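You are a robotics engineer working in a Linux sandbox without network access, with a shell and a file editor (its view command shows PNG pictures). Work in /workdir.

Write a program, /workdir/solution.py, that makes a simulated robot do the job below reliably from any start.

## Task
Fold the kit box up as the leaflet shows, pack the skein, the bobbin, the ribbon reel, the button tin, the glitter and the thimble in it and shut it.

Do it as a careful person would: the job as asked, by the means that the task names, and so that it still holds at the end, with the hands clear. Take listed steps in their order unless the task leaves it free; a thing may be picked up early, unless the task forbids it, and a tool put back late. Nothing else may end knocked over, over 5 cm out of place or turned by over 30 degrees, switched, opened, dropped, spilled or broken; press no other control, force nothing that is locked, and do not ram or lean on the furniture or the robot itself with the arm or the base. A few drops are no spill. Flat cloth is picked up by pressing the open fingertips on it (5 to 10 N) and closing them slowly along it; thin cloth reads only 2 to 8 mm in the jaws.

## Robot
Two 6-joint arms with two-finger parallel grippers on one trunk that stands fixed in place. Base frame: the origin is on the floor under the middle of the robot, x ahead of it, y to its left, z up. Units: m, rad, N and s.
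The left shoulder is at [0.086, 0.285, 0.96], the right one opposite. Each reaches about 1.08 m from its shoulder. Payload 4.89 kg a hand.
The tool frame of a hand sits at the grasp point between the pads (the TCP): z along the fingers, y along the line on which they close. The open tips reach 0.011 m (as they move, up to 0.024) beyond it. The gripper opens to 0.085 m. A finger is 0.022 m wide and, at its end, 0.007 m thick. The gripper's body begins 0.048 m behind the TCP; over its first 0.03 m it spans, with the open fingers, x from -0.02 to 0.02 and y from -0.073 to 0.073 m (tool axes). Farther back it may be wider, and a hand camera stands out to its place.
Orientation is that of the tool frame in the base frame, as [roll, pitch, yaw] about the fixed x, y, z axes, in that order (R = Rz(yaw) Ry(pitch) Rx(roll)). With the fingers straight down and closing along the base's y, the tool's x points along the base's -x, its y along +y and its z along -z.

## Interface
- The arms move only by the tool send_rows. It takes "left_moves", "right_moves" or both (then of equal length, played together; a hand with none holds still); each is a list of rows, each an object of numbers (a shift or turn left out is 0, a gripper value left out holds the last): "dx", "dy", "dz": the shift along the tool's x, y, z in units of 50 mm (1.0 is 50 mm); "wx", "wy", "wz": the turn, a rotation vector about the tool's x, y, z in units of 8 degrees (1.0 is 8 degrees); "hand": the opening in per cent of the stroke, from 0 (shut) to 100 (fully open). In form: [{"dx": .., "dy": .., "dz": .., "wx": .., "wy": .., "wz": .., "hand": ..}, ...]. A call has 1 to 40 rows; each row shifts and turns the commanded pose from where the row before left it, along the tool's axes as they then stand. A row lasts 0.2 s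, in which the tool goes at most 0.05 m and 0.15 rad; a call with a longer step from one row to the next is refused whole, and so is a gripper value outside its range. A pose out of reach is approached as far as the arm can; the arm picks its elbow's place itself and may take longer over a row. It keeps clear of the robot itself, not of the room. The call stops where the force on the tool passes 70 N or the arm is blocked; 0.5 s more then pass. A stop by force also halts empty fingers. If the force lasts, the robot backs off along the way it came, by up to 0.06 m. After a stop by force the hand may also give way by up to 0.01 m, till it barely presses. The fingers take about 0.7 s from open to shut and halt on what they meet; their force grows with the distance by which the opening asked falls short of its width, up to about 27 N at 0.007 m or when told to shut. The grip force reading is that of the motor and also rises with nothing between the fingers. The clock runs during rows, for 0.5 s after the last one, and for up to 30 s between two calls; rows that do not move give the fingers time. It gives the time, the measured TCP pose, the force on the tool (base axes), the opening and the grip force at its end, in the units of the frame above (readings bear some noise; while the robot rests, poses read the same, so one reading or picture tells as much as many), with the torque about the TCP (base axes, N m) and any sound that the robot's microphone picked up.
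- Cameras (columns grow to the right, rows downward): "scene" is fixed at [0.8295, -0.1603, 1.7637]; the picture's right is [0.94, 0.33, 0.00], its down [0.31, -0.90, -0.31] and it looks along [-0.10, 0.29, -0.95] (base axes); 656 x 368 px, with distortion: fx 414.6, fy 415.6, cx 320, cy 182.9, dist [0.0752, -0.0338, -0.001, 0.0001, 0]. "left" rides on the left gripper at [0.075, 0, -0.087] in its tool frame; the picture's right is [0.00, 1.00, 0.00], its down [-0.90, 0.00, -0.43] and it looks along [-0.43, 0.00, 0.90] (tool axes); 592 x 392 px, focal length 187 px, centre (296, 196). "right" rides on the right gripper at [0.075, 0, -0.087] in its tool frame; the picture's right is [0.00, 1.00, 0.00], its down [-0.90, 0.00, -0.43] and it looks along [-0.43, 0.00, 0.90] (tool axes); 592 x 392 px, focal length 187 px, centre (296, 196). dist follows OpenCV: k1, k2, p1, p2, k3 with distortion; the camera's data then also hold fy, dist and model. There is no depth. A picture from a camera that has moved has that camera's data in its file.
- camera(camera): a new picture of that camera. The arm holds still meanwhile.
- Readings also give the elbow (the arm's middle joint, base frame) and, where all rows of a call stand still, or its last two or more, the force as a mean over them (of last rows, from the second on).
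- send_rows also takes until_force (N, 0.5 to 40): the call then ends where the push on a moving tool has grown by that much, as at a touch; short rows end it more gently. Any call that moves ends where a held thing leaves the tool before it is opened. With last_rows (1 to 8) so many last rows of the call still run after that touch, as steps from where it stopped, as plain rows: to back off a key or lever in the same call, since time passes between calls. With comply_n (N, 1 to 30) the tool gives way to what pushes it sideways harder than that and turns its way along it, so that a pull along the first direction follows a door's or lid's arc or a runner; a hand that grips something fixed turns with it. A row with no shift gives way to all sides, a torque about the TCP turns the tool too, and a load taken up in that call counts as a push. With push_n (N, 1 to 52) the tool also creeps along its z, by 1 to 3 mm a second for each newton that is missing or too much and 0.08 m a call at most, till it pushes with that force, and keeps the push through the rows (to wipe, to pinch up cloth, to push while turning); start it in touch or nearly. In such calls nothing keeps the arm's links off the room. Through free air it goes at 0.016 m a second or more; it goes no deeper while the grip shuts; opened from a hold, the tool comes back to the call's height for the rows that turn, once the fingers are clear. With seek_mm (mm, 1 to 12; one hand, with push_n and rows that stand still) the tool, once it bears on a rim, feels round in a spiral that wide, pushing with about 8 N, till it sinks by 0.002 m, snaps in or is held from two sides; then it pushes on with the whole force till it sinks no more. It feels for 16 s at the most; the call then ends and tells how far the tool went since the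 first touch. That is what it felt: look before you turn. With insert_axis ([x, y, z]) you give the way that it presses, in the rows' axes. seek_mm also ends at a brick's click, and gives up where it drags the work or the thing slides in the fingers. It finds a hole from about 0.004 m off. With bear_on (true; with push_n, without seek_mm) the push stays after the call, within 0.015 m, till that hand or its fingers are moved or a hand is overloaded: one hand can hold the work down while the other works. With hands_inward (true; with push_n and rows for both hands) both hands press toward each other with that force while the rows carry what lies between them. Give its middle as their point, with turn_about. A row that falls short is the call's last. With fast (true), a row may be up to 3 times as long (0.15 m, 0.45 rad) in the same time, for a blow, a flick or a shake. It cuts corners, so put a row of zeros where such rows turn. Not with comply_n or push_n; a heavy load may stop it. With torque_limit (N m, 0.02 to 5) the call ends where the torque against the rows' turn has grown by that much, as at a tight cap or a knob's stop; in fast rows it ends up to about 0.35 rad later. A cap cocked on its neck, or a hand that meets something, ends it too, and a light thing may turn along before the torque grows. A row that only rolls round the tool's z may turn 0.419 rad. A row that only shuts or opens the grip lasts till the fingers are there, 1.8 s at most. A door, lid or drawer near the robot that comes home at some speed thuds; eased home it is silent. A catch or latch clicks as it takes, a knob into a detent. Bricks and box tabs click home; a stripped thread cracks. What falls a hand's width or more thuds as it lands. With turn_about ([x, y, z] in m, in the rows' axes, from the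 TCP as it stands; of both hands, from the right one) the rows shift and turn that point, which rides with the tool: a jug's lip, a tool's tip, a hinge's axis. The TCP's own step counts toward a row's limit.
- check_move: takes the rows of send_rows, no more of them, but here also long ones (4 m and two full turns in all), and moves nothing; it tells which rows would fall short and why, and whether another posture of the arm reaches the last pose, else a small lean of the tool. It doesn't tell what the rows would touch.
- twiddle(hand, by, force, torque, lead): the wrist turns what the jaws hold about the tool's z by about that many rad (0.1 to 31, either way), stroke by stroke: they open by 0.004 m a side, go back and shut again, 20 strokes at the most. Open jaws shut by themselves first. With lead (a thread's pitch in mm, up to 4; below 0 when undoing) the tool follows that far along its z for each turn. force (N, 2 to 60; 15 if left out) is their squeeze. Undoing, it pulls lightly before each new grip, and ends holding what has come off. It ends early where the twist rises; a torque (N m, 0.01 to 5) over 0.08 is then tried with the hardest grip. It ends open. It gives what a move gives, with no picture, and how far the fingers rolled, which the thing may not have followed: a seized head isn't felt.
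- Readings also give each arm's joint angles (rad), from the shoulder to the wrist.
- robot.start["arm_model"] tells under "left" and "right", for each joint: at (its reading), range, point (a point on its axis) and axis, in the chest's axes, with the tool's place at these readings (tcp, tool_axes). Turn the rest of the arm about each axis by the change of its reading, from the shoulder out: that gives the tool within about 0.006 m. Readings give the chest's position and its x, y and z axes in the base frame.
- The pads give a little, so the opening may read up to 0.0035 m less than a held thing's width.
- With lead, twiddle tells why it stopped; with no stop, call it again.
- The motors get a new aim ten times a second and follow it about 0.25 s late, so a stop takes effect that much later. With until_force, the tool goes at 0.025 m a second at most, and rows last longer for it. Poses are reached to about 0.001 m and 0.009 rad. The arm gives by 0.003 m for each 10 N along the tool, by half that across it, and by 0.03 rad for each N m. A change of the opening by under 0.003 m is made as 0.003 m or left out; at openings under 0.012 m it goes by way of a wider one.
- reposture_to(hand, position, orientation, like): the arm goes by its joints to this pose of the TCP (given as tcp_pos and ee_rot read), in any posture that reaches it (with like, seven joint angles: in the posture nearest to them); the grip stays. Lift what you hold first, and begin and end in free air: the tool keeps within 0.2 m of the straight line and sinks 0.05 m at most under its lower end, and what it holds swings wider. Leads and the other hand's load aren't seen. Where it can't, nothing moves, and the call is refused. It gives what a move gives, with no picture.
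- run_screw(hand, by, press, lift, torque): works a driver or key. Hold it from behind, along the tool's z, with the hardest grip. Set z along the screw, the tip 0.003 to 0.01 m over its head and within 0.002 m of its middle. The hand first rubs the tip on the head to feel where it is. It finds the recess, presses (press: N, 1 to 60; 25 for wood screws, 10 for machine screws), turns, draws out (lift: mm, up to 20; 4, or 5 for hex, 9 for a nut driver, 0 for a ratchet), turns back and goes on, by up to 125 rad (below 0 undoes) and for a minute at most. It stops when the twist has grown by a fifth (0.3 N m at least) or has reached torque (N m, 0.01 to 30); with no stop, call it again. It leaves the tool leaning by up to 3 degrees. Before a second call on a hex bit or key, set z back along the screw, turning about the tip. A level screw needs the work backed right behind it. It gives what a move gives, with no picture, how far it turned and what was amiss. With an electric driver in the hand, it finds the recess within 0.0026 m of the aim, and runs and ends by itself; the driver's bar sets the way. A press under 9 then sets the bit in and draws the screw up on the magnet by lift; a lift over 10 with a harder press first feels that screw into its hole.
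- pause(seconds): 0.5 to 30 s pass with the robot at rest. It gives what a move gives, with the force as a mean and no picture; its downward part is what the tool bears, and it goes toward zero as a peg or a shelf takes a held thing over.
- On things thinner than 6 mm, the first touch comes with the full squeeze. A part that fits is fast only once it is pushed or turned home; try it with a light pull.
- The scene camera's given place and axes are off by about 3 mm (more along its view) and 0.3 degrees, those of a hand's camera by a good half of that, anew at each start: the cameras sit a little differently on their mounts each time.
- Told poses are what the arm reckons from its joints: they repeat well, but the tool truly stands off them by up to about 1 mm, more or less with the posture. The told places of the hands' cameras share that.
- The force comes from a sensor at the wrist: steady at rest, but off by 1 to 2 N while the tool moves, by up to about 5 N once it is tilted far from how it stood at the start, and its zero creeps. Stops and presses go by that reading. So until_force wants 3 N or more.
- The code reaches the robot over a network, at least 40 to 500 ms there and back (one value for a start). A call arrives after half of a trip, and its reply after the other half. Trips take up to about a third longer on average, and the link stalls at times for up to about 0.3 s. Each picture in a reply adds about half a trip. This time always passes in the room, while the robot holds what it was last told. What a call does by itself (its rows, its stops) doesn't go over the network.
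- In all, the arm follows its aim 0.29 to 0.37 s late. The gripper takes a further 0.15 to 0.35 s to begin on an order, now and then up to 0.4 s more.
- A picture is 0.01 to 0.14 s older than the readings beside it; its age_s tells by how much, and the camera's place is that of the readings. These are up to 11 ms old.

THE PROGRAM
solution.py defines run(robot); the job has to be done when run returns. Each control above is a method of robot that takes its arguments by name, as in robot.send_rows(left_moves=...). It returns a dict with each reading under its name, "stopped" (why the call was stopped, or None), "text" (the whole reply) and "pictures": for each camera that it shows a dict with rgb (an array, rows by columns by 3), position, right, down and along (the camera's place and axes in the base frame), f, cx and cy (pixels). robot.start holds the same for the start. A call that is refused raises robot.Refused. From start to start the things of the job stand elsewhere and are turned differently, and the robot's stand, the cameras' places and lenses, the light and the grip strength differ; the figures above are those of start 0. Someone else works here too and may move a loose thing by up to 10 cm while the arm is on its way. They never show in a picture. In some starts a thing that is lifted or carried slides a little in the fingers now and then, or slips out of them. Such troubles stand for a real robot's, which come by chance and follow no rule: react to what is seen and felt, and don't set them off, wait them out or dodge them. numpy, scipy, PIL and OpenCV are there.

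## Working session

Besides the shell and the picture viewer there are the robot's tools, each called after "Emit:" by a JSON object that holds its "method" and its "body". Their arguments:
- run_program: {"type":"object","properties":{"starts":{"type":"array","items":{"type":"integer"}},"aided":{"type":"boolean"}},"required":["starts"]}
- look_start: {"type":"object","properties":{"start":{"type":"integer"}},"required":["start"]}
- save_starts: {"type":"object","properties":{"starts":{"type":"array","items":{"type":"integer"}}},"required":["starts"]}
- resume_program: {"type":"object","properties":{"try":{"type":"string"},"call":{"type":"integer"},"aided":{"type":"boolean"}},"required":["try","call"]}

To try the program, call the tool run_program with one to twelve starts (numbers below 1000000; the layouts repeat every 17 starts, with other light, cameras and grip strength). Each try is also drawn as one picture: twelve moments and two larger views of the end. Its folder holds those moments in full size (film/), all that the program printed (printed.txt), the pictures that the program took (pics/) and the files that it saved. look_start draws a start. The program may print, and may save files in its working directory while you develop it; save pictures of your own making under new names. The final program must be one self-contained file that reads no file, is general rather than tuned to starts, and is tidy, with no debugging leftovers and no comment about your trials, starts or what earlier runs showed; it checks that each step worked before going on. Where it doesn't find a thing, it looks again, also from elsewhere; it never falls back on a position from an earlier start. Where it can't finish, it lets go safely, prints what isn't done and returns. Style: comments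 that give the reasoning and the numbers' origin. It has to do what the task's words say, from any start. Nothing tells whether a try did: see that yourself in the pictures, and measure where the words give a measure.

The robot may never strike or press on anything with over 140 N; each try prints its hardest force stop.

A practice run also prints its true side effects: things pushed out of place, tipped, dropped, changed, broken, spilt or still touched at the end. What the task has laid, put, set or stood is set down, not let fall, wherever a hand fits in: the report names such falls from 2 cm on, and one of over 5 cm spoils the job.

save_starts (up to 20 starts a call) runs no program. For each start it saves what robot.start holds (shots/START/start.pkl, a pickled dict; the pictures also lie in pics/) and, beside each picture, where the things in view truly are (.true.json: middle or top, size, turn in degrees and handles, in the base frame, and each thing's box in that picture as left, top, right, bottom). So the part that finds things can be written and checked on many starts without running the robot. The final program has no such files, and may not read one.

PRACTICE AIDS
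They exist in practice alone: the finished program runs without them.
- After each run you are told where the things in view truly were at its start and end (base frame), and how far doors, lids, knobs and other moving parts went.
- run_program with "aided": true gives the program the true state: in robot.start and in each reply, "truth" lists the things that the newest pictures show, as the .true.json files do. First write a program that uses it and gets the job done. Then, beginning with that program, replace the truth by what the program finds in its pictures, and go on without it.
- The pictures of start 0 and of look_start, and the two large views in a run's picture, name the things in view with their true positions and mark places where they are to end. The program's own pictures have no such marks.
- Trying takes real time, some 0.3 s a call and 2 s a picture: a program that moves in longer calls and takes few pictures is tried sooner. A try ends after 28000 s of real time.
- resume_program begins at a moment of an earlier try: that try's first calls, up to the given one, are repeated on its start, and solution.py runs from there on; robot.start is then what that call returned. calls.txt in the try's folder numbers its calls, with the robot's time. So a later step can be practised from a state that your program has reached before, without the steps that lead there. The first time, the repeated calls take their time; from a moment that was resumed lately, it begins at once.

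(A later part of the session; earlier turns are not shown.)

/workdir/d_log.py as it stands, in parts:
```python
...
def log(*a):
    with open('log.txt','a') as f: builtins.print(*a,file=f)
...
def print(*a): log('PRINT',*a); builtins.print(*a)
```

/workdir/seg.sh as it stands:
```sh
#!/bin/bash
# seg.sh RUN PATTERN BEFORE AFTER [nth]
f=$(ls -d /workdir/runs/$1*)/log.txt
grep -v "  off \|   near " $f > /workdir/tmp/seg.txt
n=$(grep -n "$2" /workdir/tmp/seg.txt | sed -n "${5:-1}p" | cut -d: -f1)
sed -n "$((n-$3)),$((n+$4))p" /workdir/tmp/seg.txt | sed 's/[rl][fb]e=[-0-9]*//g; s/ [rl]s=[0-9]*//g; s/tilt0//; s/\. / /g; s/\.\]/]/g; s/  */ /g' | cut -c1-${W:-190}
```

```bash
cd /workdir && ./seg.sh 054_start6 "wing gave" 14 6; echo ----; ./seg.sh 054_start3 "flap is" 22 30; ls runs/054_start2
```

```text
 locate 2 True ['371/429', '85/102'] est@[577.8 145.7 739.5] -3.1 fw=90 wt=90 iw=90 rw=91 | true@[ 0.2 -0.7] 0.1 wt=91 iw=88 rw=91
===== fold the right wing call 200
 begin 1.9 bend ['left', 'left wing', -20, 0, 0, 0] least 79 (array([-235., -22., 7]), [0.0, 0.37, -0.93])
201 t424 L[-216.1 148.2 79.3] F[-1 0 0] w0 
202 t426 R[-234.4 -22 76.6] F[-1 -1 -0] w0 
203 pic left true@[ 0.2 -0.7] 0.1 wt=91 rw=91
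204 pic right true@[ 0.2 -0.7] 0.1 wt=91 rw=91
 locate 2 True ['424/502'] est@[577.6 144.5 739.5] -3.5 fw=90 wt=90 iw=90 rw=91 | true@[0.4 0.5] 0.5 wt=91 rw=91
 begin 1.9 bend ['left', 'left wing', -20, 0, 0, 0] least 79 (array([-235., -22., 7]), [-0.0, 0.37, -0.93])
205 t428 R[-234.6 -22.7 12.4] F[-0 1 -0] w0 
206 t429 R[-234.5 -22.6 6.6] F[-5 -5 34] w0 
207 t430 L[-216.4 148.6 79.1] F[0 0 0] w0 r[-234.5 -22.5 6.6] F[-5 -5 34] w0 
208 t432 L[-216.7 147.8 5 ] F[0 0 0] w0 r[-234.4 -22.4 6.6] F[-6 -4 34] w0 
209 t433 L[-215.7 148.4 0.4] F[-0 0 0] w0 r[-234.1 -22.5 7.3] F[-2 -1 4] w0 STOP stopped in row 2 (left hand): the force on the tool passed its limit at 70 ['stopped in row 2 (left hand): th
PRINT The left wing gave trouble: stopped in row 2 (left hand): the force on the tool passed its limit at 70 N (the readings are from after the stop)
210 t436 R[-234.2 -51.6 123.3] F[-1 0 -0] w0 
211 t439 L[-215.6 148.4 124.8] F[-0 0 0] w0 
212 pic left true@[1.4 0.5] 0.5 wt=91 rw=91
213 pic right true@[1.4 0.5] 0.5 wt=91 rw=91
 locate 2 True ['475/588', '66/77'] est@[578.2 145.7 739.5] -3.3 fw=90 wt=90 iw=90 rw=91 | true@[ 0.9 -0.7] 0.3 wt=91 rw=91
PRINT The left wing is 83 degrees short
----
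222 pic left true@[0.8 1 ] 0.0 rw=92 lw=93
223 pic right true@[0.8 1 ] 0.0 wt=92 iw=87 rw=92 lw=93
 locate 2 True ['247/290'] est@[580.2 90.3 739.7] -2.9 fw=90 wt=90 iw=90 rw=92 lw=93 | true@[0.8 0.8] -0.1 wt=92 iw=87 rw=92 lw=93
 begin 0.8 bend ['right', 'flap', 0, 0, 0, 0] least 40 (array([-205., 0., 8]), [-0.25, -0.43, -0.87])
224 t461 L[-205.5 -0.4 13.5] F[ 0 -1 0] w0 
225 t462 L[-205.4 -0.4 7.7] F[-9 -0 46] w0 
226 t463 L[-205.4 -0.4 7.8] F[-6 -1 28] w0 
227 t464 l[-205.4 -0.4 7.8] F[-7 -1 28] w0 R[-362.2 -0.1 80.6] F[0 1 0] w0 
228 t466 l[-205.4 -0.4 7.8] F[-6 -1 28] w0 R[-362.3 -0.7 6.6] F[-0 0 0] w0 
229 t467 l[-205.4 -0.4 7.8] F[-6 -1 28] w0 R[-362 -0.5 -1 ] F[-0 -0 1] w0 
230 t469 l[-205.3 -0.4 7.9] F[-4 -1 26] w0 R[-361.6 -0.5 -0.5] F[-39 2 5] w0 
231 t470 l[-205.3 -0.4 7.9] F[-5 -1 26] w0 R[-361.7 -0.5 -0.7] F[-23 2 3] w0 
232 t471 l[-205.3 -0.4 7.9] F[-5 -0 26] w0 R[-361.7 -0.5 -0.7] F[-19 1 2] w0 
233 t474 l[-205.3 -0.4 7.8] F[-6 -1 27] w0 R[-342.6 -0.6 29.7] F[ 0 -0 -0] w0 
234 t475 l[-205.3 -0.4 7.8] F[-6 -1 27] w0 R[-361.3 -0.8 22.1] F[ 0 0 -0] w0 
235 t479 l[-205.2 -0.4 7.8] F[-6 -1 27] w0 R[-291.5 -1.2 29.6] F[-0 -0 0] w0 
236 t484 l[-205.2 -0.4 7.8] F[-5 -1 28] w0 
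237 t486 l[-205 -0.3 7.8] F[-5 -0 27] w0 R[-329.6 -0.5 92.9] F[-0 -0 -0] w0 
238 t488 L[-205.8 0.2 76.9] F[ 0 0 -1] w0 
239 pic left true@[0.8 0.8] -0.1 wt=92 iw=87 rw=92 lw=93
240 pic right true@[0.8 0.8] -0.1 wt=92 iw=87 rw=92 lw=93
 locate 2 True ['272/306', '98/103'] est@[580.7 90.4 739.7] -2.9 fw=90 wt=90 iw=90 rw=92 lw=93 | true@[0.2 0.6] -0.1 wt=92 iw=87 rw=92 lw=93
PRINT The flap is 52 degrees short
 begin 0.3 bend ['right', 'flap', 0, 0, 0, 0] least 40 (array([-205., 0., 8]), [-0.25, -0.43, -0.87])
241 t491 R[-362 -0.4 80 ] F[ 0 -0 -0] w0 
242 t492 L[-206.3 0 76.8] F[-0 -0 -1] w0 
243 pic left true@[0.2 0.6] -0.1 wt=92 iw=87 rw=92 lw=93
244 pic right true@[0.2 0.6] -0.1 wt=92 iw=87 rw=92 lw=93
 locate 2 True ['257/289'] est@[580.5 90.4 739.7] -2.9 fw=90 wt=90 iw=90 rw=91 lw=93 | true@[0.5 0.6] -0.1 wt=92 iw=87 rw=92 lw=93
 begin 0.3 bend ['right', 'flap', 0, 0, 0, 0] least 40 (array([-205., 0., 8]), [-0.25, -0.43, -0.87])
245 t494 L[-205.1 -0.2 13.2] F[-0 -0 1] w0 
246 t495 L[-205.1 -0.3 7.8] F[-9 0 47] w0 
247 t496 L[-205.2 -0.3 7.9] F[-6 -0 29] w0 
248 t498 l[-205.2 -0.3 7.9] F[-6 -0 29] w0 R[-361.8 -0.3 80.2] F[-0 0 -0] w0 
249 t499 l[-205.1 -0.3 7.9] F[-6 -1 29] w0 R[-362.1 -1.1 6.8] F[-1 -0 1] w0 
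250 t500 l[-205.1 -0.3 7.9] F[-5 -0 28] w0 R[-361.5 -0.5 0.3] F[-1 -1 4] w0 
251 t502 l[-203 -0 8.2] F[ 0 -1 26] w0 R[-351.6 -0.9 0 ] F[-12 0 2] w0 
252 t503 l[-201.9 -0.2 8 ] F[ 3 -0 25] w0 R[-350.5 -1 0.2] F[-15 -0 3] w0 
253 t506 l[-201.3 -0.1 8 ] F[ 4 -0 25] w0 R[-337.4 -0.7 31 ] F[-15 -4 9] w0 
254 t507 l[-201.4 -0.1 8 ] F[ 4 -0 25] w0 R[-360.1 -0.6 22.2] F[-0 -0 0] w0 
255 t512 l[-201.4 -0.1 8 ] F[ 4 -1 25] w0 R[-291.9 -0.3 30.2] F[-3 -1 4] w0 
256 t516 l[-201.4 -0.1 8 ] F[ 3 -1 25] w0 r[-291.7 -0.3 30.1] F[-3 -1 3] w0 
257 t518 l[-201.4 -0.1 8 ] F[ 3 -0 25] w0 R[-329.4 -0.8 92.4] F[-0 0 0] w0 
258 t520 L[-205.7 -0 77.1] F[ 0 0 -0] w0 
259 pic left true@[3.5 0.8] -0.1 wt=92 iw=87 flap=69 rw=91 lw=93
260 pic right true@[3.5 0.8] -0.1 wt=92 iw=87 flap=69 rw=91 lw=93
 locate 2 True ['280/322', '109/131'] est@[584.1 91 739.7] -2.7 fw=90 wt=90 iw=90 flap=69 rw=91 lw=92 | true@[-0.1 -0 ] -0.3 wt=92 iw=87 flap=69 rw=91 lw=93
===== fold the flap call 260
 begin 0.4 raise_back ['right', -1, 180, 40] least 26 (array([0., 0., 7]), [-0.32, -0.19, -0.93])
261 t524 R[-282.6 -87.6 87.2] F[-0 1 1] w34 
262 t526 L[-0.8 -0.1 76.2] F[1 1 1] w0 
263 pic left true@[-0.1 -0 ] -0.3 fw=90 wt=92 iw=87 flap=69 rw=91
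264 pic right true@[-0.1 -0 ] -0.3 fw=90 wt=92 iw=87 flap=69 rw=91
calls.txt
film
film.png
log.txt
pics
printed.txt
rec.pkl
solution.py
states.pkl
```

View /workdir/runs/054_start2/film.png

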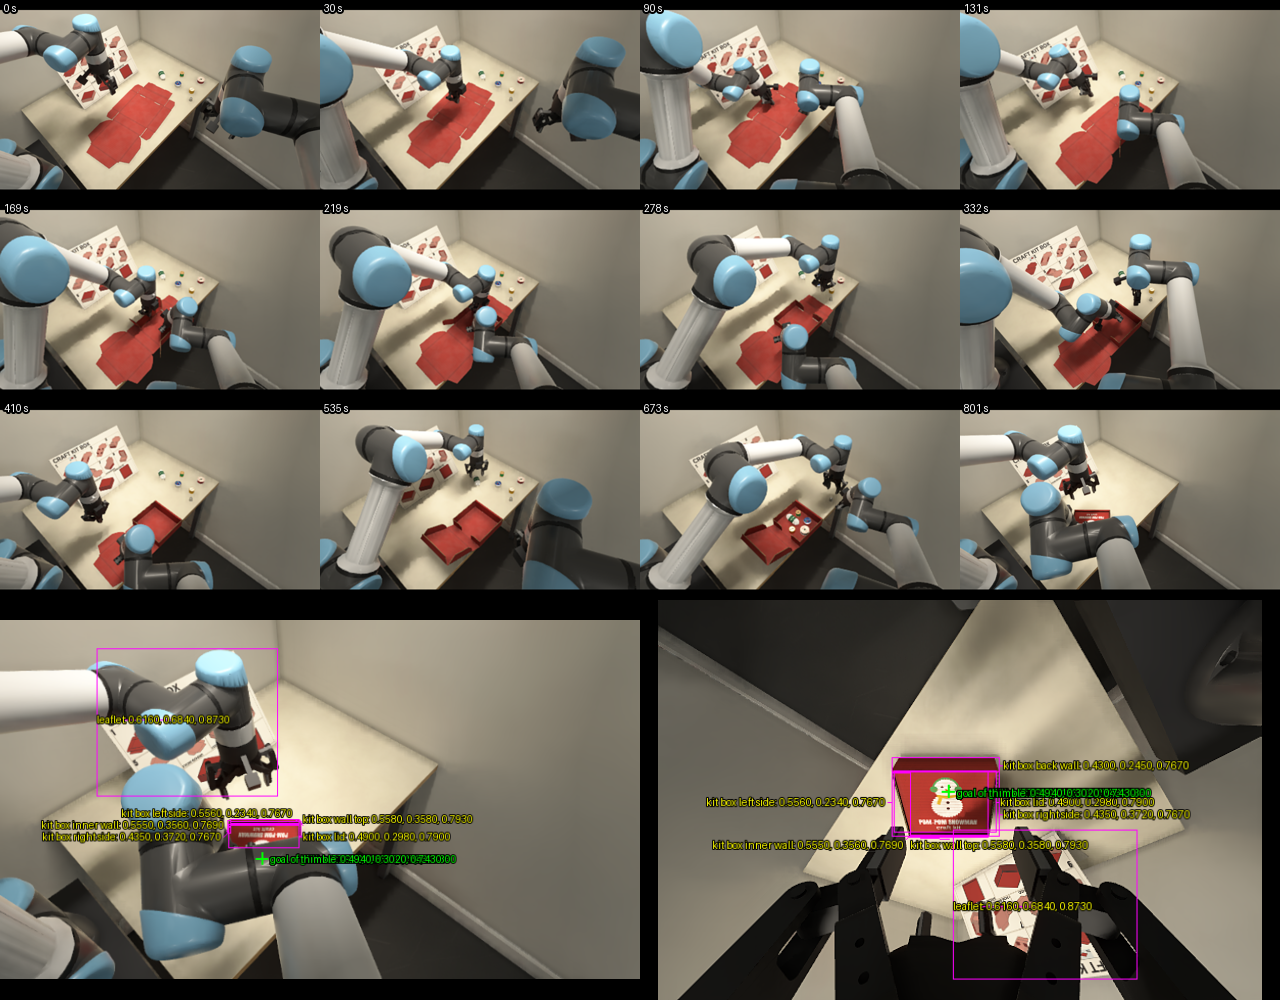

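```bash
cd /workdir && cat > t_pry.py <<'E'
import re,glob,sys
for f in sorted(glob.glob('runs/%s*/log.txt'%sys.argv[1])):
    L=[l.rstrip() for l in open(f) if '  off ' not in l and ' near ' not in l]
    name=''
    for i,l in enumerate(L):
        if l.startswith('    begin'): name=l[10:50]
        m=re.search(r' ([LR])\[([^\]]*)\] F\[([^\]]*)\]',l)
        if not m: continue
        def P(l):
            m=re.search(r' ([LR])\[([^\]]*)\] F\[([^\]]*)\]',l)
            return ([float(x) for x in m[2].split()],[float(x) for x in m[3].split()]) if m else None
        p=P(l); q=P(L[i-1]); 
        if q and p[0][2]<2.5 and 3.5<q[0][2]<9:
            out=[]
            for k in range(0,5):
                r=P(L[i+k])
                if r: out.append('%.0f,%.0f,%.1f F%.0f,%.0f,%.0f'%(*r[0],*r[1]))
            print(f[9:16],name.replace("'",'')[4:30].ljust(26),'%.1f |'%q[0][2],' | '.join(out[:4]),'STOP' if 'STOP' in l else '')
E
python t_pry.py 054
```

```text
start2/ touch [left, 90] least 85  4.4 | -30,-0,1.2 F-0,0,0 | -30,-1,-1.4 F-1,0,4 | -30,-1,-1.5 F-2,1,8 | -30,-1,-1.6 F-2,1,10 
start2/ bend [right, right side, 0 6.1 | 0,-160,1.1 F0,0,5 | 0,-151,1.3 F-0,-14,4 | 1,-150,1.3 F-2,-17,6 | 2,-134,39.0 F-1,-14,9 
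start2/ bend [left, left side, 0,  6.1 | 0,159,0.5 F-1,0,4 | 0,151,0.7 F0,18,2 | 0,132,37.4 F0,8,4 | -0,158,24.6 F-0,-1,1 
start2/ raise_front [left, -1] lea 5.9 | 211,8,0.4 F-1,1,5 | 203,10,2.1 F18,3,-0 | 178,9,43.6 F8,3,8 | 207,8,28.0 F-0,0,0 
start2/ bend [right, right wing, 0 5.8 | -235,-147,-1.3 F0,-0,1 | -235,-138,-2.2 F-0,-15,0 | -235,-124,31.0 F-1,-16,9 | -235,-146,21.6 F1,0,1 
start2/ bend [left, left wing, -20 5.4 | -214,148,1.1 F1,0,0 | -234,-50,124.5 F0,-0,-1 | -214,149,123.8 F-0,0,-0 STOP
start2/ bend [left, left wing, -20 5.8 | -215,148,0.3 F1,1,2 | -235,-50,124.1 F-1,0,1 | -215,148,125.1 F-0,0,-1 STOP
start2/ bend [left, left wing, -20 5.7 | -216,148,0.8 F-2,-0,0 | -234,-52,123.0 F1,0,-0 | -216,148,123.6 F-0,-0,-0 STOP
start2/ bend [left, left wing, -20 5.1 | -215,147,0.3 F-1,-0,9 | -214,139,1.4 F1,22,1 | -214,139,1.4 F2,17,0 | -214,127,31.5 F1,17,10 
start2/ bend [right, flap, 20, 180 4.7 | -362,-20,1.1 F-3,-5,10 | -352,-20,1.0 F-15,-1,5 | -340,-21,29.1 F-16,-3,7 | -361,-21,20.0 F0,-0,0 
start3/ touch [right, 270] least 8 4.3 | -30,0,2.2 F-1,-0,2 | -30,0,2.1 F-3,-1,8 | -30,0,2.0 F-3,-2,10 | -30,-0,87.4 F-1,-0,-1 
start3/ bend [right, right side, 0 6.4 | -0,-160,0.2 F-1,-1,2 | 1,-153,0.3 F-2,-18,4 | 1,-135,39.1 F-2,-15,10 | 0,-158,25.2 F0,-0,0 
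start3/ bend [left, left side, 0,  6.2 | -0,160,0.4 F-0,0,4 | 0,151,0.7 F1,18,-0 | 0,134,39.0 F-1,15,9 | -1,158,24.6 F0,-0,0 
start3/ raise_front [left, -1] lea 5.4 | 211,8,0.6 F-1,0,4 | 203,9,2.2 F17,2,0 | 178,9,44.0 F8,1,8 | 207,7,28.2 F-1,-1,1 
start3/ bend [right, right wing, 0 5.7 | -234,-148,-2.2 F-0,-0,0 | -234,-139,-1.6 F1,-19,2 | -234,-125,31.1 F-3,-17,11 | -234,-147,21.1 F-1,0,-0 
start3/ bend [left, left wing, -20 5.0 | -215,147,0.2 F-2,1,12 | -215,139,0.8 F2,23,3 | -215,139,0.7 F0,14,3 | -214,139,0.7 F2,18,3 
start3/ bend [right, flap, 0, 0, 0 6.6 | -362,-0,-1.0 F-0,-0,1 | -362,-0,-0.5 F-39,2,5 | -362,-0,-0.7 F-23,2,3 | -362,-0,-0.7 F-19,1,2 
start3/ bend [right, flap, 0, 0, 0 6.8 | -362,-0,0.3 F-1,-1,4 | -352,-1,0.0 F-12,0,2 | -350,-1,0.2 F-15,-0,3 | -337,-1,31.0 F-15,-4,9 
start5/ touch [right, 270] least 8 4.5 | -29,1,2.3 F-1,-1,4 | -29,1,2.2 F-1,-3,9 | -29,0,88.6 F0,-0,-1 | 168,-78,189.0 F-0,0,0 
start5/ bend [right, right side, 0 6.1 | 1,-160,0.4 F-1,-1,7 | 1,-151,1.1 F1,-16,4 | 1,-134,38.1 F-1,-16,10 | 1,-158,24.8 F-0,0,0 
start5/ bend [left, left side, 0,  5.8 | 0,160,-0.5 F1,0,4 | 0,152,0.4 F1,16,-0 | 1,134,39.1 F-1,12,7 | -0,158,24.8 F0,-0,0 
start5/ raise_front [right, 1] lea 5.6 | 211,-7,0.5 F-3,-2,6 | 203,-9,1.1 F16,-2,0 | 179,-8,43.2 F10,-4,8 | 208,-7,28.0 F0,-0,0 
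start5/ bend [right, right wing, 0 4.4 | -234,-146,-2.7 F-0,-0,0 | -234,-139,-2.3 F2,-23,4 | -234,-139,-2.4 F0,-16,3 | -235,-124,28.5 F-0,-11,5 
start5/ bend [left, left wing, 0,  4.5 | -236,147,-1.7 F-3,1,6 | -235,139,0.1 F-1,21,4 | -235,139,0.0 F1,17,4 | -235,126,29.8 F-2,15,9 
start5/ bend [left, flap, 0, 0, 0, 4.6 | -362,-1,-3.0 F-0,-1,0 | -352,-0,-2.6 F-13,-0,3 | -351,-0,-2.7 F-15,0,3 | -336,-0,27.4 F-8,-1,4 
start6/ bend [right, right side, 0 5.5 | 0,-160,0.4 F0,0,5 | 1,-151,0.5 F-0,-16,4 | 1,-134,38.2 F0,-14,9 | -0,-158,24.3 F-0,1,0 
start6/ bend [left, left side, 0,  6.3 | -2,160,0.2 F-2,-2,6 | -1,151,1.2 F1,15,1 | -1,134,39.0 F-1,14,8 | -1,158,24.8 F-0,-1,0 
start6/ raise_front [left, -1] lea 5.6 | 209,8,0.2 F-2,-0,6 | 202,11,2.4 F21,3,1 | 202,11,2.1 F19,3,1 | 176,8,39.9 F5,0,2 
start6/ bend [right, right wing, 0 5.9 | -235,-148,-2.1 F-0,-1,0 | -235,-139,-1.5 F-0,-18,4 | -235,-125,30.8 F-3,-16,9 | -236,-147,21.5 F-1,-0,-0 
start6/ bend [left, left wing, -20 5.0 | -216,148,0.4 F-0,0,0 | -234,-52,123.3 F-1,0,-0 | -216,148,124.8 F-0,0,0 STOP
start6/ bend [left, left wing, -20 6.1 | -215,148,0.4 F-0,-0,1 | -234,-51,124.3 F-0,-0,-0 | -216,148,124.2 F-0,0,-0 STOP
start6/ bend [left, left wing, -20 5.5 | -215,148,1.1 F-1,-0,1 | -234,-50,125.1 F-0,1,0 | -214,148,123.8 F-0,0,-0 STOP
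```

```bash
cd /workdir && for s in 2 3; do ./seg.sh 054_start$s "raise_front" 0 42 2 | grep -v "pic \|begin"; echo; done
```

```text
136 t280 R[-119.2 -35.2 14.2] F[-0 0 -0] w0 
137 t281 R[-119.1 -35 9.1] F[-6 -4 29] w0 
138 t282 L[211.3 7.6 79.6] F[-0 -1 -0] w0 r[-119.1 -35 9.1] F[-6 -4 29] w0 
139 t284 L[211.4 8.2 5.9] F[0 0 1] w0 r[-119.1 -35 9.1] F[-6 -3 29] w0 
140 t285 L[210.6 7.5 0.4] F[-1 1 5] w0 r[-119 -35 9.1] F[-5 -4 28] w0 
141 t287 L[202.8 9.9 2.1] F[18 3 -0] w0 r[-120.2 -35.1 9 ] F[-8 -5 29] w0 
142 t290 L[178.4 8.7 43.6] F[8 3 8] w0 r[-120.4 -35.1 9 ] F[-8 -5 30] w0 
143 t291 L[207.4 7.7 28 ] F[-0 0 0] w0 r[-120.4 -35 9 ] F[-7 -4 29] w0 
144 t297 L[161.8 7.7 53.2] F[0 0 0] w0 r[-120.2 -34.9 9 ] F[-7 -4 29] w0 
145 t300 L[96.2 8 66.1] F[ 2 -0 1] w0 r[-120.2 -34.9 9 ] F[-6 -4 29] w0 
146 t302 L[84.4 8.2 57.5] F[-0 1 13] w0 r[-120.2 -34.9 9 ] F[-6 -4 29] w0 
147 t304 L[49.3 7.8 49.7] F[1 0 2] w0 r[-120.1 -34.9 9 ] F[-6 -4 29] w0 
148 t306 R[-119.8 -35.8 77.9] F[-0 1 -1] w0 
149 t310 R[ 97.1 -86.3 96.8] F[-1 0 0] w0 
150 t311 R[102.3 -7.2 71.3] F[ 0 -0 -0] w0 
151 t313 R[97.6 -6.4 50.3] F[ 7 -1 21] w0 
152 t315 L[54.1 -1.9 10.1] F[-3 2 3] w0 r[97.5 -6.4 50.1] F[ 6 -1 22] w0 
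153 t318 L[67.7 -4.2 13.1] F[-28 1 2] w0 R[97 -7.9 50.2] F[24 4 18] w0 
154 t319 L[68.3 -4.7 13.1] F[-35 -0 1] w0 R[97.6 -8.4 50.2] F[31 3 17] w0 
155 t320 L[68.9 -5.6 13.1] F[-40 -1 0] w0 R[98.1 -9.4 50.2] F[38 3 16] w0 
156 t322 L[69.2 -5.4 10.4] F[-28 -0 13] w0 R[98.1 -9.4 50.1] F[22 -1 18] w0 ['heard: click, click']
157 t324 l[69.1 -5.9 9.8] F[-28 -2 12] w0 R[96 -2.2 55.1] F[33 15 22] w0 
158 t326 L[ 1.3 -3.5 77.5] F[ 1 1 -1] w0 R[90.5 -3.4 54.5] F[ 8 2 27] w0 
159 t328 R[ 91.7 -84.1 113.3] F[ 0 0 -1] w0 
 locate 2 False ['145/318', '0/0'] est@[610.6 225.3 739.5] -0.6 fw=92 wt=90 iw=90 | true@[-10.6 -2.4] -0.4 fw=90 wt=80 iw=99
162 t331 R[ 78.2 -34.8 163.1] F[ 0 -0 -0] w85 
 locate 3 False ['197/415', '0/0'] est@[610.5 225.3 739.5] -0.5 fw=92 wt=90 iw=90 | true@[-10.5 -2.4] -0.5 fw=90 wt=80 iw=99
165 t333 R[ 76.2 -32.4 192.5] F[ 0 -1 1] w85 
 locate 5 True ['578/762', '0/0'] est@[599.7 225 739.5] -0.5 fw=89 wt=90 iw=90 | true@[ 0.4 -1.9] -0.5 fw=90 wt=80 iw=99
===== fold the front wall call 166
===== make room for the right wing call 166
167 t342 R[-234.8 -147.2 80.2] F[-1 1 0] w0 
168 t345 L[-234.4 48.3 75.8] F[-0 -1 0] w0 

130 t271 R[-119.8 -35.4 12.2] F[-0 0 0] w0 
131 t272 R[-119.8 -35.4 6.6] F[-6 -4 29] w0 
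132 t274 L[210.6 6.9 79.3] F[ 1 1 -0] w0 r[-119.8 -35.4 6.6] F[-6 -3 29] w0 
133 t275 L[210.3 7.4 5.4] F[-1 -1 1] w0 r[-119.8 -35.4 6.6] F[-6 -3 29] w0 
134 t276 L[210.9 7.8 0.6] F[-1 0 4] w0 r[-119.7 -35.3 6.6] F[-6 -3 29] w0 
135 t278 L[202.9 9.4 2.2] F[17 2 0] w0 r[-120.2 -35.3 6.6] F[-7 -3 30] w0 
136 t281 L[177.8 8.8 44 ] F[8 1 8] w0 r[-120.3 -35.2 6.6] F[-7 -3 29] w0 
137 t283 L[207 7 28.2] F[-1 -1 1] w0 r[-120.3 -35.2 6.6] F[-7 -4 30] w0 
138 t289 L[161.8 7.6 53.5] F[-1 -1 1] w0 r[-120.2 -35.2 6.6] F[-6 -2 29] w0 
139 t292 L[95.9 7.5 66.2] F[ 2 -0 1] w0 r[-120.1 -35.2 6.6] F[-6 -3 29] w0 
140 t294 L[83.4 7.9 58.1] F[-1 1 14] w0 r[-120.1 -35.2 6.6] F[-6 -3 29] w0 
141 t296 L[49.2 7.7 50.4] F[ 0 -1 3] w0 r[-120.1 -35.1 6.6] F[-6 -3 29] w0 
142 t298 R[-120.1 -35.3 77.4] F[-0 -0 -0] w0 
143 t303 l[49 7.7 49.9] F[-1 -1 3] w0 R[ 98 -85.6 97.1] F[-1 -0 0] w0 
144 t305 l[49 7.6 49.9] F[ 0 -2 3] w0 R[103.3 -6.7 72.2] F[ 0 -0 -0] w0 
145 t307 R[97.6 -7.4 48.2] F[ 5 1 22] w0 
PRINT The front wall gave trouble: the right hand came to rest 48 mm high, not 50 to 58
146 t309 L[ 3.8 7.9 124.1] F[-0 -1 1] w0 r[97.7 -7.5 48.1] F[ 5 1 21] w0 
147 t312 R[ 94.3 -48.1 125 ] F[ 0 -0 -1] w0 
 locate 2 False ['163/282', '0/0'] est@[604.9 96.6 739.7] -1.0 fw=81 wt=81 iw=81 | true@[-22.8 -2 ] -0.0 fw=52 wt=36 iw=24
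150 t315 R[ 91.4 -35.1 150.8] F[ 0 -0 -1] w85 
 locate 3 False ['243/390', '0/0'] est@[606.6 96.1 739.7] -1.0 fw=83 wt=84 iw=84 | true@[-24.6 -1.5] 0.0 fw=52 wt=36 iw=24
153 t317 R[ 89.4 -32.4 180.2] F[ 0 1 -0] w85 
 locate 5 False ['392/744', '0/0'] est@[608.1 95.1 739.7] -1.0 fw=84 wt=84 iw=84 | true@[-26.1 -0.6] 0.0 fw=52 wt=36 iw=24
 locate 5 True ['815/1023', '21/49'] est@[582.7 95.7 739.7] -1.0 fw=52 wt=51 iw=10 | true@[-0.7 -0.7] 0.0 fw=52 wt=36 iw=24
PRINT The front wall is 28 degrees short
155 t324 R[-118.7 -35.6 76.4] F[ 0 -0 1] w0 
156 t327 L[212.8 8 90 ] F[-0 -1 0] w0 
 locate 2 True ['223/287'] est@[581.7 96.7 739.7] -0.9 fw=50 wt=49 iw=9 | true@[ 0.3 -1.7] -0.1 fw=52 wt=36 iw=24
159 t329 R[-118.1 -36.5 12.3] F[ 0 0 -0] w0 
160 t331 R[-117.7 -36.3 6.7] F[-5 -4 29] w0 
```

```bash
cd /workdir && ./seg.sh 054_start3 "raise_front" 0 92 2 | grep -v "pic \|begin" | tail -n +28; echo; for s in 5 6; do ./seg.sh 054_start$s "raise_front" 0 34 2 | grep -v "pic \|begin"; echo; done
```

```text
156 t327 L[212.8 8 90 ] F[-0 -1 0] w0 
 locate 2 True ['223/287'] est@[581.7 96.7 739.7] -0.9 fw=50 wt=49 iw=9 | true@[ 0.3 -1.7] -0.1 fw=52 wt=36 iw=24
159 t329 R[-118.1 -36.5 12.3] F[ 0 0 -0] w0 
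160 t331 R[-117.7 -36.3 6.7] F[-5 -4 29] w0 
161 t333 L[213.6 8.1 89.9] F[-0 -0 -0] w0 r[-117.7 -36.3 6.7] F[-6 -4 30] w0 
162 t340 L[161.6 8.1 53.9] F[-0 1 1] w0 r[-117.6 -36.3 6.7] F[-5 -4 29] w0 
163 t342 L[95.5 7.6 66.7] F[1 1 1] w0 r[-117.5 -36.2 6.7] F[-5 -3 29] w0 
164 t345 L[82.8 7.7 55.4] F[-0 0 8] w0 r[-117.5 -36.1 6.7] F[-4 -3 29] w0 
165 t347 L[48.9 7.8 50.3] F[1 1 3] w0 r[-117.5 -36.1 6.7] F[-5 -3 29] w0 
166 t348 l[49.2 7.9 49.6] F[0 0 3] w0 R[-117.8 -36.5 76.6] F[-0 0 -1] w0 
167 t353 R[ 98.2 -86.8 96.9] F[-0 -0 0] w0 
168 t355 l[49.3 8 49.6] F[ 1 -1 3] w0 R[103.4 -7.7 71.8] F[-0 -0 -0] w0 
169 t357 R[98.2 -7.5 50.1] F[ 4 -2 26] w0 
170 t359 L[52.9 -2.3 9.7] F[-3 1 4] w0 r[97.9 -7.5 49.7] F[ 4 -2 26] w0 
171 t362 L[71.3 -5.2 13.6] F[-14 0 0] w0 R[97.5 -9.6 50.4] F[20 -1 26] w0 ['heard: click, click']
172 t363 L[71.7 -5.5 9.4] F[-18 -0 10] w0 R[97.5 -9.6 50.4] F[17 -2 25] w0 
173 t366 l[71.8 -5.6 9 ] F[-18 0 10] w0 R[91.3 -3.9 55.1] F[14 6 29] w0 
174 t368 L[ 0.2 -4.1 78.2] F[-0 -0 0] w0 R[91.2 -3.9 54.4] F[ 4 4 32] w0 
175 t370 R[ 92.9 -85.2 113.2] F[0 0 0] w0 
 locate 2 True ['269/317', '0/0'] est@[580.9 95 739.7] -2.2 fw=91 wt=90 iw=90 | true@[-0.8 -2 ] 0.2 fw=89 wt=92 iw=87
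===== fold the front wall call 177
===== make room for the right wing call 177
178 t378 R[-233.8 -148.6 79 ] F[ 0 0 -0] w0 
179 t381 L[-235.1 47.8 76.2] F[0 1 0] w0 
 locate 2 True ['271/354'] est@[580.1 93.8 739.7] -2.1 fw=90 wt=90 iw=90 | true@[-0.1 -0.8] 0.1 wt=92
182 t383 L[-233.7 49.2 11.5] F[-0 -1 1] w0 
183 t384 L[-233.4 49.1 6.5] F[-11 4 46] w0 
184 t385 L[-233.3 49.1 6.7] F[-7 3 30] w0 
185 t386 l[-233.3 49.1 6.7] F[-7 3 31] w0 R[-234.6 -148.5 79.5] F[ 0 -0 -0] w0 
186 t388 l[-233.3 49.1 6.7] F[-7 2 30] w0 R[-233.9 -148.4 5.7] F[-0 -0 0] w0 
187 t390 l[-233.3 49.1 6.7] F[-7 2 31] w0 R[-233.7 -148.1 -2.2] F[-0 -0 0] w0 
188 t392 l[-233.1 50.6 6.6] F[-4 7 30] w0 R[-233.8 -139.4 -1.6] F[ 1 -19 2] w0 
189 t394 l[-233.1 50.9 6.6] F[-3 8 29] w0 R[-234.2 -124.9 31.1] F[ -3 -17 11] w0 
190 t396 l[-233.1 50.9 6.6] F[-4 8 30] w0 R[-233.9 -146.8 21.1] F[-1 0 -0] w0 
191 t401 l[-233 50.8 6.6] F[-4 7 29] w0 R[-233.5 -67.2 15.6] F[ 0 -2 4] w0 
192 t406 l[-233 50.8 6.6] F[-3 7 29] w0 r[-233.5 -67.1 15.2] F[ 0 -2 3] w0 
193 t408 l[-233 50.7 6.6] F[-4 7 29] w0 R[-234 -115.7 91.4] F[-0 -0 -0] w0 
194 t410 L[-234 49.4 75.9] F[-0 -0 -0] w0 
 locate 2 True ['297/373', '78/101'] est@[580.5 93.6 739.7] -2.5 fw=90 wt=90 iw=90 rw=91 | true@[-0.4 -0.6] -0.5 wt=92 rw=92
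===== fold the right wing call 196
197 t415 L[-215.1 147.4 78.6] F[-0 -1 -0] w0 
198 t417 R[-233.9 -22.8 75.8] F[-1 -0 0] w0 
 locate 2 True ['415/495'] est@[579.1 92 739.7] -3.0 fw=90 wt=90 iw=90 rw=92 | true@[0.9 1.1] -0.0 rw=92

130 t313 L[-121.2 35 12.7] F[0 0 0] w0 
131 t315 L[-121 34.8 6.1] F[-7 0 30] w0 
132 t318 l[-120.9 34.8 6.1] F[-7 -0 30] w0 R[210.7 -6.6 79.6] F[-0 0 0] w0 
133 t319 l[-120.9 34.8 6.1] F[-7 -0 30] w0 R[211.2 -7.1 5.6] F[ 1 -1 0] w0 
134 t321 l[-120.9 34.7 6.1] F[-6 0 30] w0 R[210.7 -7.4 0.5] F[-3 -2 6] w0 
135 t323 l[-121.1 34.8 6.1] F[-8 -0 31] w0 R[203.1 -9.1 1.1] F[16 -2 0] w0 
136 t326 l[-121.2 34.8 6.1] F[-7 0 30] w0 R[179.3 -8.5 43.2] F[10 -4 8] w0 
137 t328 l[-121.1 34.8 6.1] F[-8 0 30] w0 R[207.9 -7 28 ] F[ 0 -0 0] w0 
138 t335 l[-121 34.8 6.1] F[-7 -0 30] w0 R[162.3 -7 53.4] F[ 1 -1 0] w0 
139 t338 l[-120.9 34.7 6.1] F[-7 -0 30] w0 R[96.8 -7.1 66.1] F[ 3 -0 2] w0 
140 t341 l[-120.9 34.7 6.1] F[-6 0 30] w0 R[83 -7.1 57.6] F[-0 -3 14] w0 
141 t343 l[-120.9 34.7 6.1] F[-7 -0 30] w0 R[49.6 -7.2 50.2] F[ 1 -2 2] w0 
142 t345 L[-120.9 35.2 76.6] F[-0 0 -0] w0 
143 t350 L[97 85.2 96.6] F[-0 1 0] w0 
144 t351 L[101.7 6.6 71.2] F[ 0 -0 0] w0 
145 t354 L[96.6 6.6 49 ] F[ 6 -2 23] w0 
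PRINT The front wall gave trouble: the left hand came to rest 49 mm high, not 50 to 58
146 t356 l[96.5 7.4 47.9] F[ 5 1 21] w0 R[ 4.2 -7.5 123.6] F[ 0 -1 0] w0 
147 t359 L[ 93.4 46.9 124.5] F[-0 -0 -0] w0 
 locate 2 False ['161/295', '0/0'] est@[610.1 -96.2 739.9] -18.5 fw=84 wt=84 iw=84 | true@[-24.9 1.4] -0.5 fw=52 wt=40 iw=21
150 t363 L[ 77 44.4 150.3] F[-1 -2 -1] w85 
 locate 3 False ['251/400', '0/0'] est@[610.5 -96.2 739.9] -18.6 fw=84 wt=84 iw=84 | true@[-25.3 1.3] -0.4 fw=52 wt=40 iw=21
153 t368 L[101.5 -0.1 179.2] F[-0 -0 0] w85 
 locate 5 False ['471/800', '0/0'] est@[610.7 -95.2 739.9] -18.6 fw=84 wt=84 iw=84 | true@[-25 0.3] -0.4 fw=52 wt=40 iw=21
 locate 5 True ['869/1039', '34/54'] est@[587.2 -86.9 739.9] -18.5 fw=52 wt=50 iw=11 | true@[-0.2 -0.2] -0.5 fw=52 wt=40 iw=21
PRINT The front wall is 28 degrees short

132 t274 R[-120.4 -34.8 12.6] F[ 1 -0 -0] w0 
133 t276 R[-120.4 -34.7 6.6] F[-5 -4 29] w0 
134 t277 L[209 7.3 80.3] F[ 0 -0 -1] w0 r[-120.4 -34.7 6.6] F[-5 -4 29] w0 
135 t279 L[209.4 8.8 5.6] F[0 0 0] w0 r[-120.3 -34.7 6.6] F[-5 -4 29] w0 
136 t280 L[209.4 8.1 0.2] F[-2 -0 6] w0 r[-120.2 -34.7 6.6] F[-4 -4 28] w0 
137 t282 L[202.4 10.7 2.4] F[21 3 1] w0 r[-121.5 -34.5 6.5] F[-8 -4 30] w0 
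138 t283 L[202.3 10.7 2.1] F[19 3 1] w0 r[-121.6 -34.5 6.5] F[-8 -4 30] w0 
139 t287 L[176.2 8.5 39.9] F[5 0 2] w0 r[-121.7 -34.5 6.6] F[-8 -5 29] w0 
140 t288 L[205.5 8.2 28.3] F[0 0 0] w0 r[-121.5 -34.5 6.6] F[-8 -4 30] w0 
141 t294 L[160.5 8 53.1] F[0 0 1] w0 r[-121.3 -34.3 6.6] F[-6 -2 29] w0 
142 t297 L[94.4 8.1 65.8] F[2 1 2] w0 r[-121.3 -34.3 6.6] F[-6 -2 28] w0 
143 t300 L[81.1 8.4 57.6] F[-1 2 12] w0 r[-121.3 -34.3 6.6] F[-5 -2 28] w0 
144 t302 L[47.8 7.8 50.1] F[0 2 4] w0 r[-121.2 -34.3 6.6] F[-6 -2 28] w0 
145 t303 l[48.1 8.5 49.4] F[-0 0 3] w0 R[-120.5 -35.5 77.2] F[ 1 1 -1] w0 
146 t308 l[48.1 8.6 49.4] F[-1 1 3] w0 R[ 97.4 -86.3 97.1] F[ 0 -0 -0] w0 
147 t310 l[48 8.5 49.4] F[-1 0 3] w0 R[102.5 -6.7 72.2] F[ 0 -0 -0] w0 
148 t312 l[47.7 8.5 49.8] F[-2 1 2] w0 R[97.4 -7.1 48.8] F[ 5 0 23] w0 
PRINT The front wall gave trouble: the right hand came to rest 49 mm high, not 50 to 58
149 t314 L[ 2.1 8.3 123.8] F[-0 1 1] w0 r[97.8 -7.1 48.5] F[ 6 1 22] w0 
150 t316 R[ 93.7 -48 124.5] F[-0 0 -0] w0 
 locate 2 False ['157/311', '0/0'] est@[606 147.6 739.5] -1.5 fw=84 wt=84 iw=84 | true@[-25 -2.3] -0.5 fw=51 wt=39 iw=22
153 t319 R[ 91.2 -35.1 150.6] F[1 0 1] w85 
 locate 3 False ['238/418', '0/0'] est@[605.4 147.4 739.5] -1.6 fw=83 wt=84 iw=84 | true@[-24.4 -2.1] -0.4 fw=51 wt=39 iw=22
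156 t321 R[ 88.7 -33.2 180.4] F[-0 0 -0] w85 
 locate 5 False ['440/808', '0/0'] est@[606.2 147.2 739.5] -1.5 fw=84 wt=84 iw=84 | true@[-25.1 -1.8] -0.5 fw=51 wt=39 iw=22
 locate 5 True ['886/1046', '30/55'] est@[581.5 147.5 739.5] -1.5 fw=53 wt=49 iw=9 | true@[-0.5 -1.6] -0.5 fw=51 wt=39 iw=22
PRINT The front wall is 27 degrees short
```

```bash
cd /workdir && cat > t_front.py <<'E'
import re,glob,sys
for f in sorted(glob.glob('runs/%s*/log.txt'%sys.argv[1])):
    L=[l.rstrip() for l in open(f) if '  off ' not in l and ' near ' not in l]
    def P(l):
        return [([float(x) for x in m[2].split()],[float(x) for x in m[3].split()]) for m in re.finditer(r' ([LR])\[([^\]]*)\] F\[([^\]]*)\]',l)]
    on=False; out=[]
    for i,l in enumerate(L):
        if l.startswith('    begin') and ('raise_front' in l or 'catch_front' in l) and not on: on=True; out=[l[14:40]]; fm=0
        if not on: continue
        for p,F in P(l):
            if 78<p[0]<88 and 52<p[2]<64 and abs(p[1])<12 and not any('iron' in o for o in out[-1:]) and not any('hold' in o for o in out): out.append('iron %.0f,%.1f F%.0f'%(p[0],p[2],F[2]))
            if 90<p[0]<102 and 44<p[2]<53 and not any('hold' in o for o in out): out.append('hold %.0f,%.1f F%.0f,%.0f'%(p[0],p[2],F[0],F[2]))
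            if p[2]<20 and 55<p[0]<90: fm=max(fm,-F[0])
        if 'click' in l: out.append('click*%d'%l.count('click'))
        if 'PRINT' in l: out.append(l[6:60])
        if 'locate' in l and len(out)>1:
            out.append('Fmax %.0f'%fm); out.append(l.split('|')[1]); print(f[5:16],' '.join(re.sub(r'[rl][fb]e=[-0-9]*| [rl]s=[0-9]*|tilt0','',o) for o in out)); on=False
E
python t_front.py 0 | tail -50 | cut -c1-220
```

```text
040_start11 catch_front ['left', 1] le hold 92,51.7 F22,34 click*2 Fmax 28  true@[-1.1 -0.3] -0.0      fw=90 wt=93 iw=86
044_start0/ raise_front ['left', -1] l hold 92,51.9 F20,25 click*2 Fmax 41  true@[-0.4 -2.2] -0.0     fw=89 wt=89 iw=90
044_start13 raise_front ['right', 1] l hold 95,52.4 F6,30 click*2 Fmax 26  true@[-1.4  0.7] 0.3     fw=90 wt=93 iw=87
044_start4/ raise_front ['left', -1] l click*2 iron 88,56.1 F29 Fmax 41  true@[-0.8 -1.5] -0.4     fw=89 wt=90 iw=90
044_start9/ raise_front ['left', -1] l click*2 iron 86,54.8 F27 Fmax 32  true@[ 1.  -2.7] 0.2     fw=89 wt=91 iw=88
045_start1/ raise_front ['left', -1] l iron 87,55.8 F28 click*2 iron 88,55.7 F31 Fmax 44  true@[-0.4 -1.6] -0.1     fw=90 wt=85 iw=94
045_start16 raise_front ['left', -1] l The front wall is 33 degrees short Fmax 58  true@[-1.1 -2. ] -0.8     fw=51 wt=7 iw=74
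045_start16 catch_front ['right', -1]  hold 98,48.9 F18,20 The front wall gave trouble: stopped in row 2 (left ha Could not lift the right hand: stopped in row 8 (right Fmax 0  true@[-76.3  17.6] -3.7     fw=40 wt=6 iw=6
045_start16 catch_front ['right', -1]  hold 98,49.9 F19,22 The front wall gave trouble: stopped in row 9 (left ha Fmax 0  true@[-71.7  11.7] 0.7     fw=40 wt=6 iw=65
045_start7/ raise_front ['right', 1] l hold 92,52.7 F25,26 click*2 Fmax 36  true@[-1.3 -0.6] 0.4     fw=89 wt=89 iw=90
051_start16 raise_front ['left', -1] l iron 83,57.6 F11 The front wall gave trouble: test Fmax 0  true@[10.6 -1.2] 0.4     fw=52 wt=51 iw=28
051_start16 catch_front ['right', -1]  click*2 iron 86,54.5 F30 Fmax 23  true@[-0.1 -2.4] 0.2     fw=90 wt=93 iw=86
052_start16 raise_front ['left', -1] l iron 83,57.4 F11 click*2 Fmax 35  true@[15.9 -3.4] -0.2     wt=85 iw=94
053_start16 raise_front ['left', -1] l iron 83,57.5 F13 click*2 Fmax 40  true@[-0.9 -2.3] 0.0    fw=89 wt=90 iw=89
054_start2/ raise_front ['left', -1] l iron 84,57.5 F13 hold 98,50.3 F7,21 click*2 Fmax 40  true@[-10.6  -2.4] -0.4     fw=90 wt=80 iw=99
054_start3/ raise_front ['left', -1] l iron 83,58.1 F14 hold 98,48.2 F5,22 The front wall gave trouble: the right hand came to re Fmax 0  true@[-22.8  -2. ] -0.0     fw=52 wt=36 iw=24
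054_start3/ raise_front ['left', -1] l iron 83,55.4 F8 hold 98,50.1 F4,26 click*2 Fmax 18  true@[-0.8 -2. ] 0.2      fw=89 wt=92 iw=87
054_start5/ raise_front ['right', 1] l iron 83,57.6 F14 hold 97,49.0 F6,23 The front wall gave trouble: the left hand came to res Fmax 0  true@[-24.9   1.4] -0.5     fw=52 wt=40 iw=21
054_start5/ raise_front ['right', 1] l iron 84,55.1 F8 hold 97,49.2 F5,25 The front wall gave trouble: the left hand came to res Fmax 0  true@[-21.4   0.5] -0.1     fw=52 wt=44 iw=21
054_start5/ raise_front ['left', -1] l iron 82,54.2 F6 hold 97,50.4 F1,33 click*2 Fmax 23  true@[ 0.  -1.5] -0.1      fw=90 wt=92 iw=87
054_start6/ raise_front ['left', -1] l iron 81,57.6 F12 hold 97,48.8 F5,23 The front wall gave trouble: the right hand came to re Fmax 0  true@[-25.   -2.3] -0.5     fw=51 wt=39 iw=22
054_start6/ raise_front ['left', -1] l iron 81,55.3 F8 hold 97,50.4 F4,24 click*2 Fmax 23  true@[ 0.2 -2.6] -0.2      fw=89 wt=91 iw=88
```

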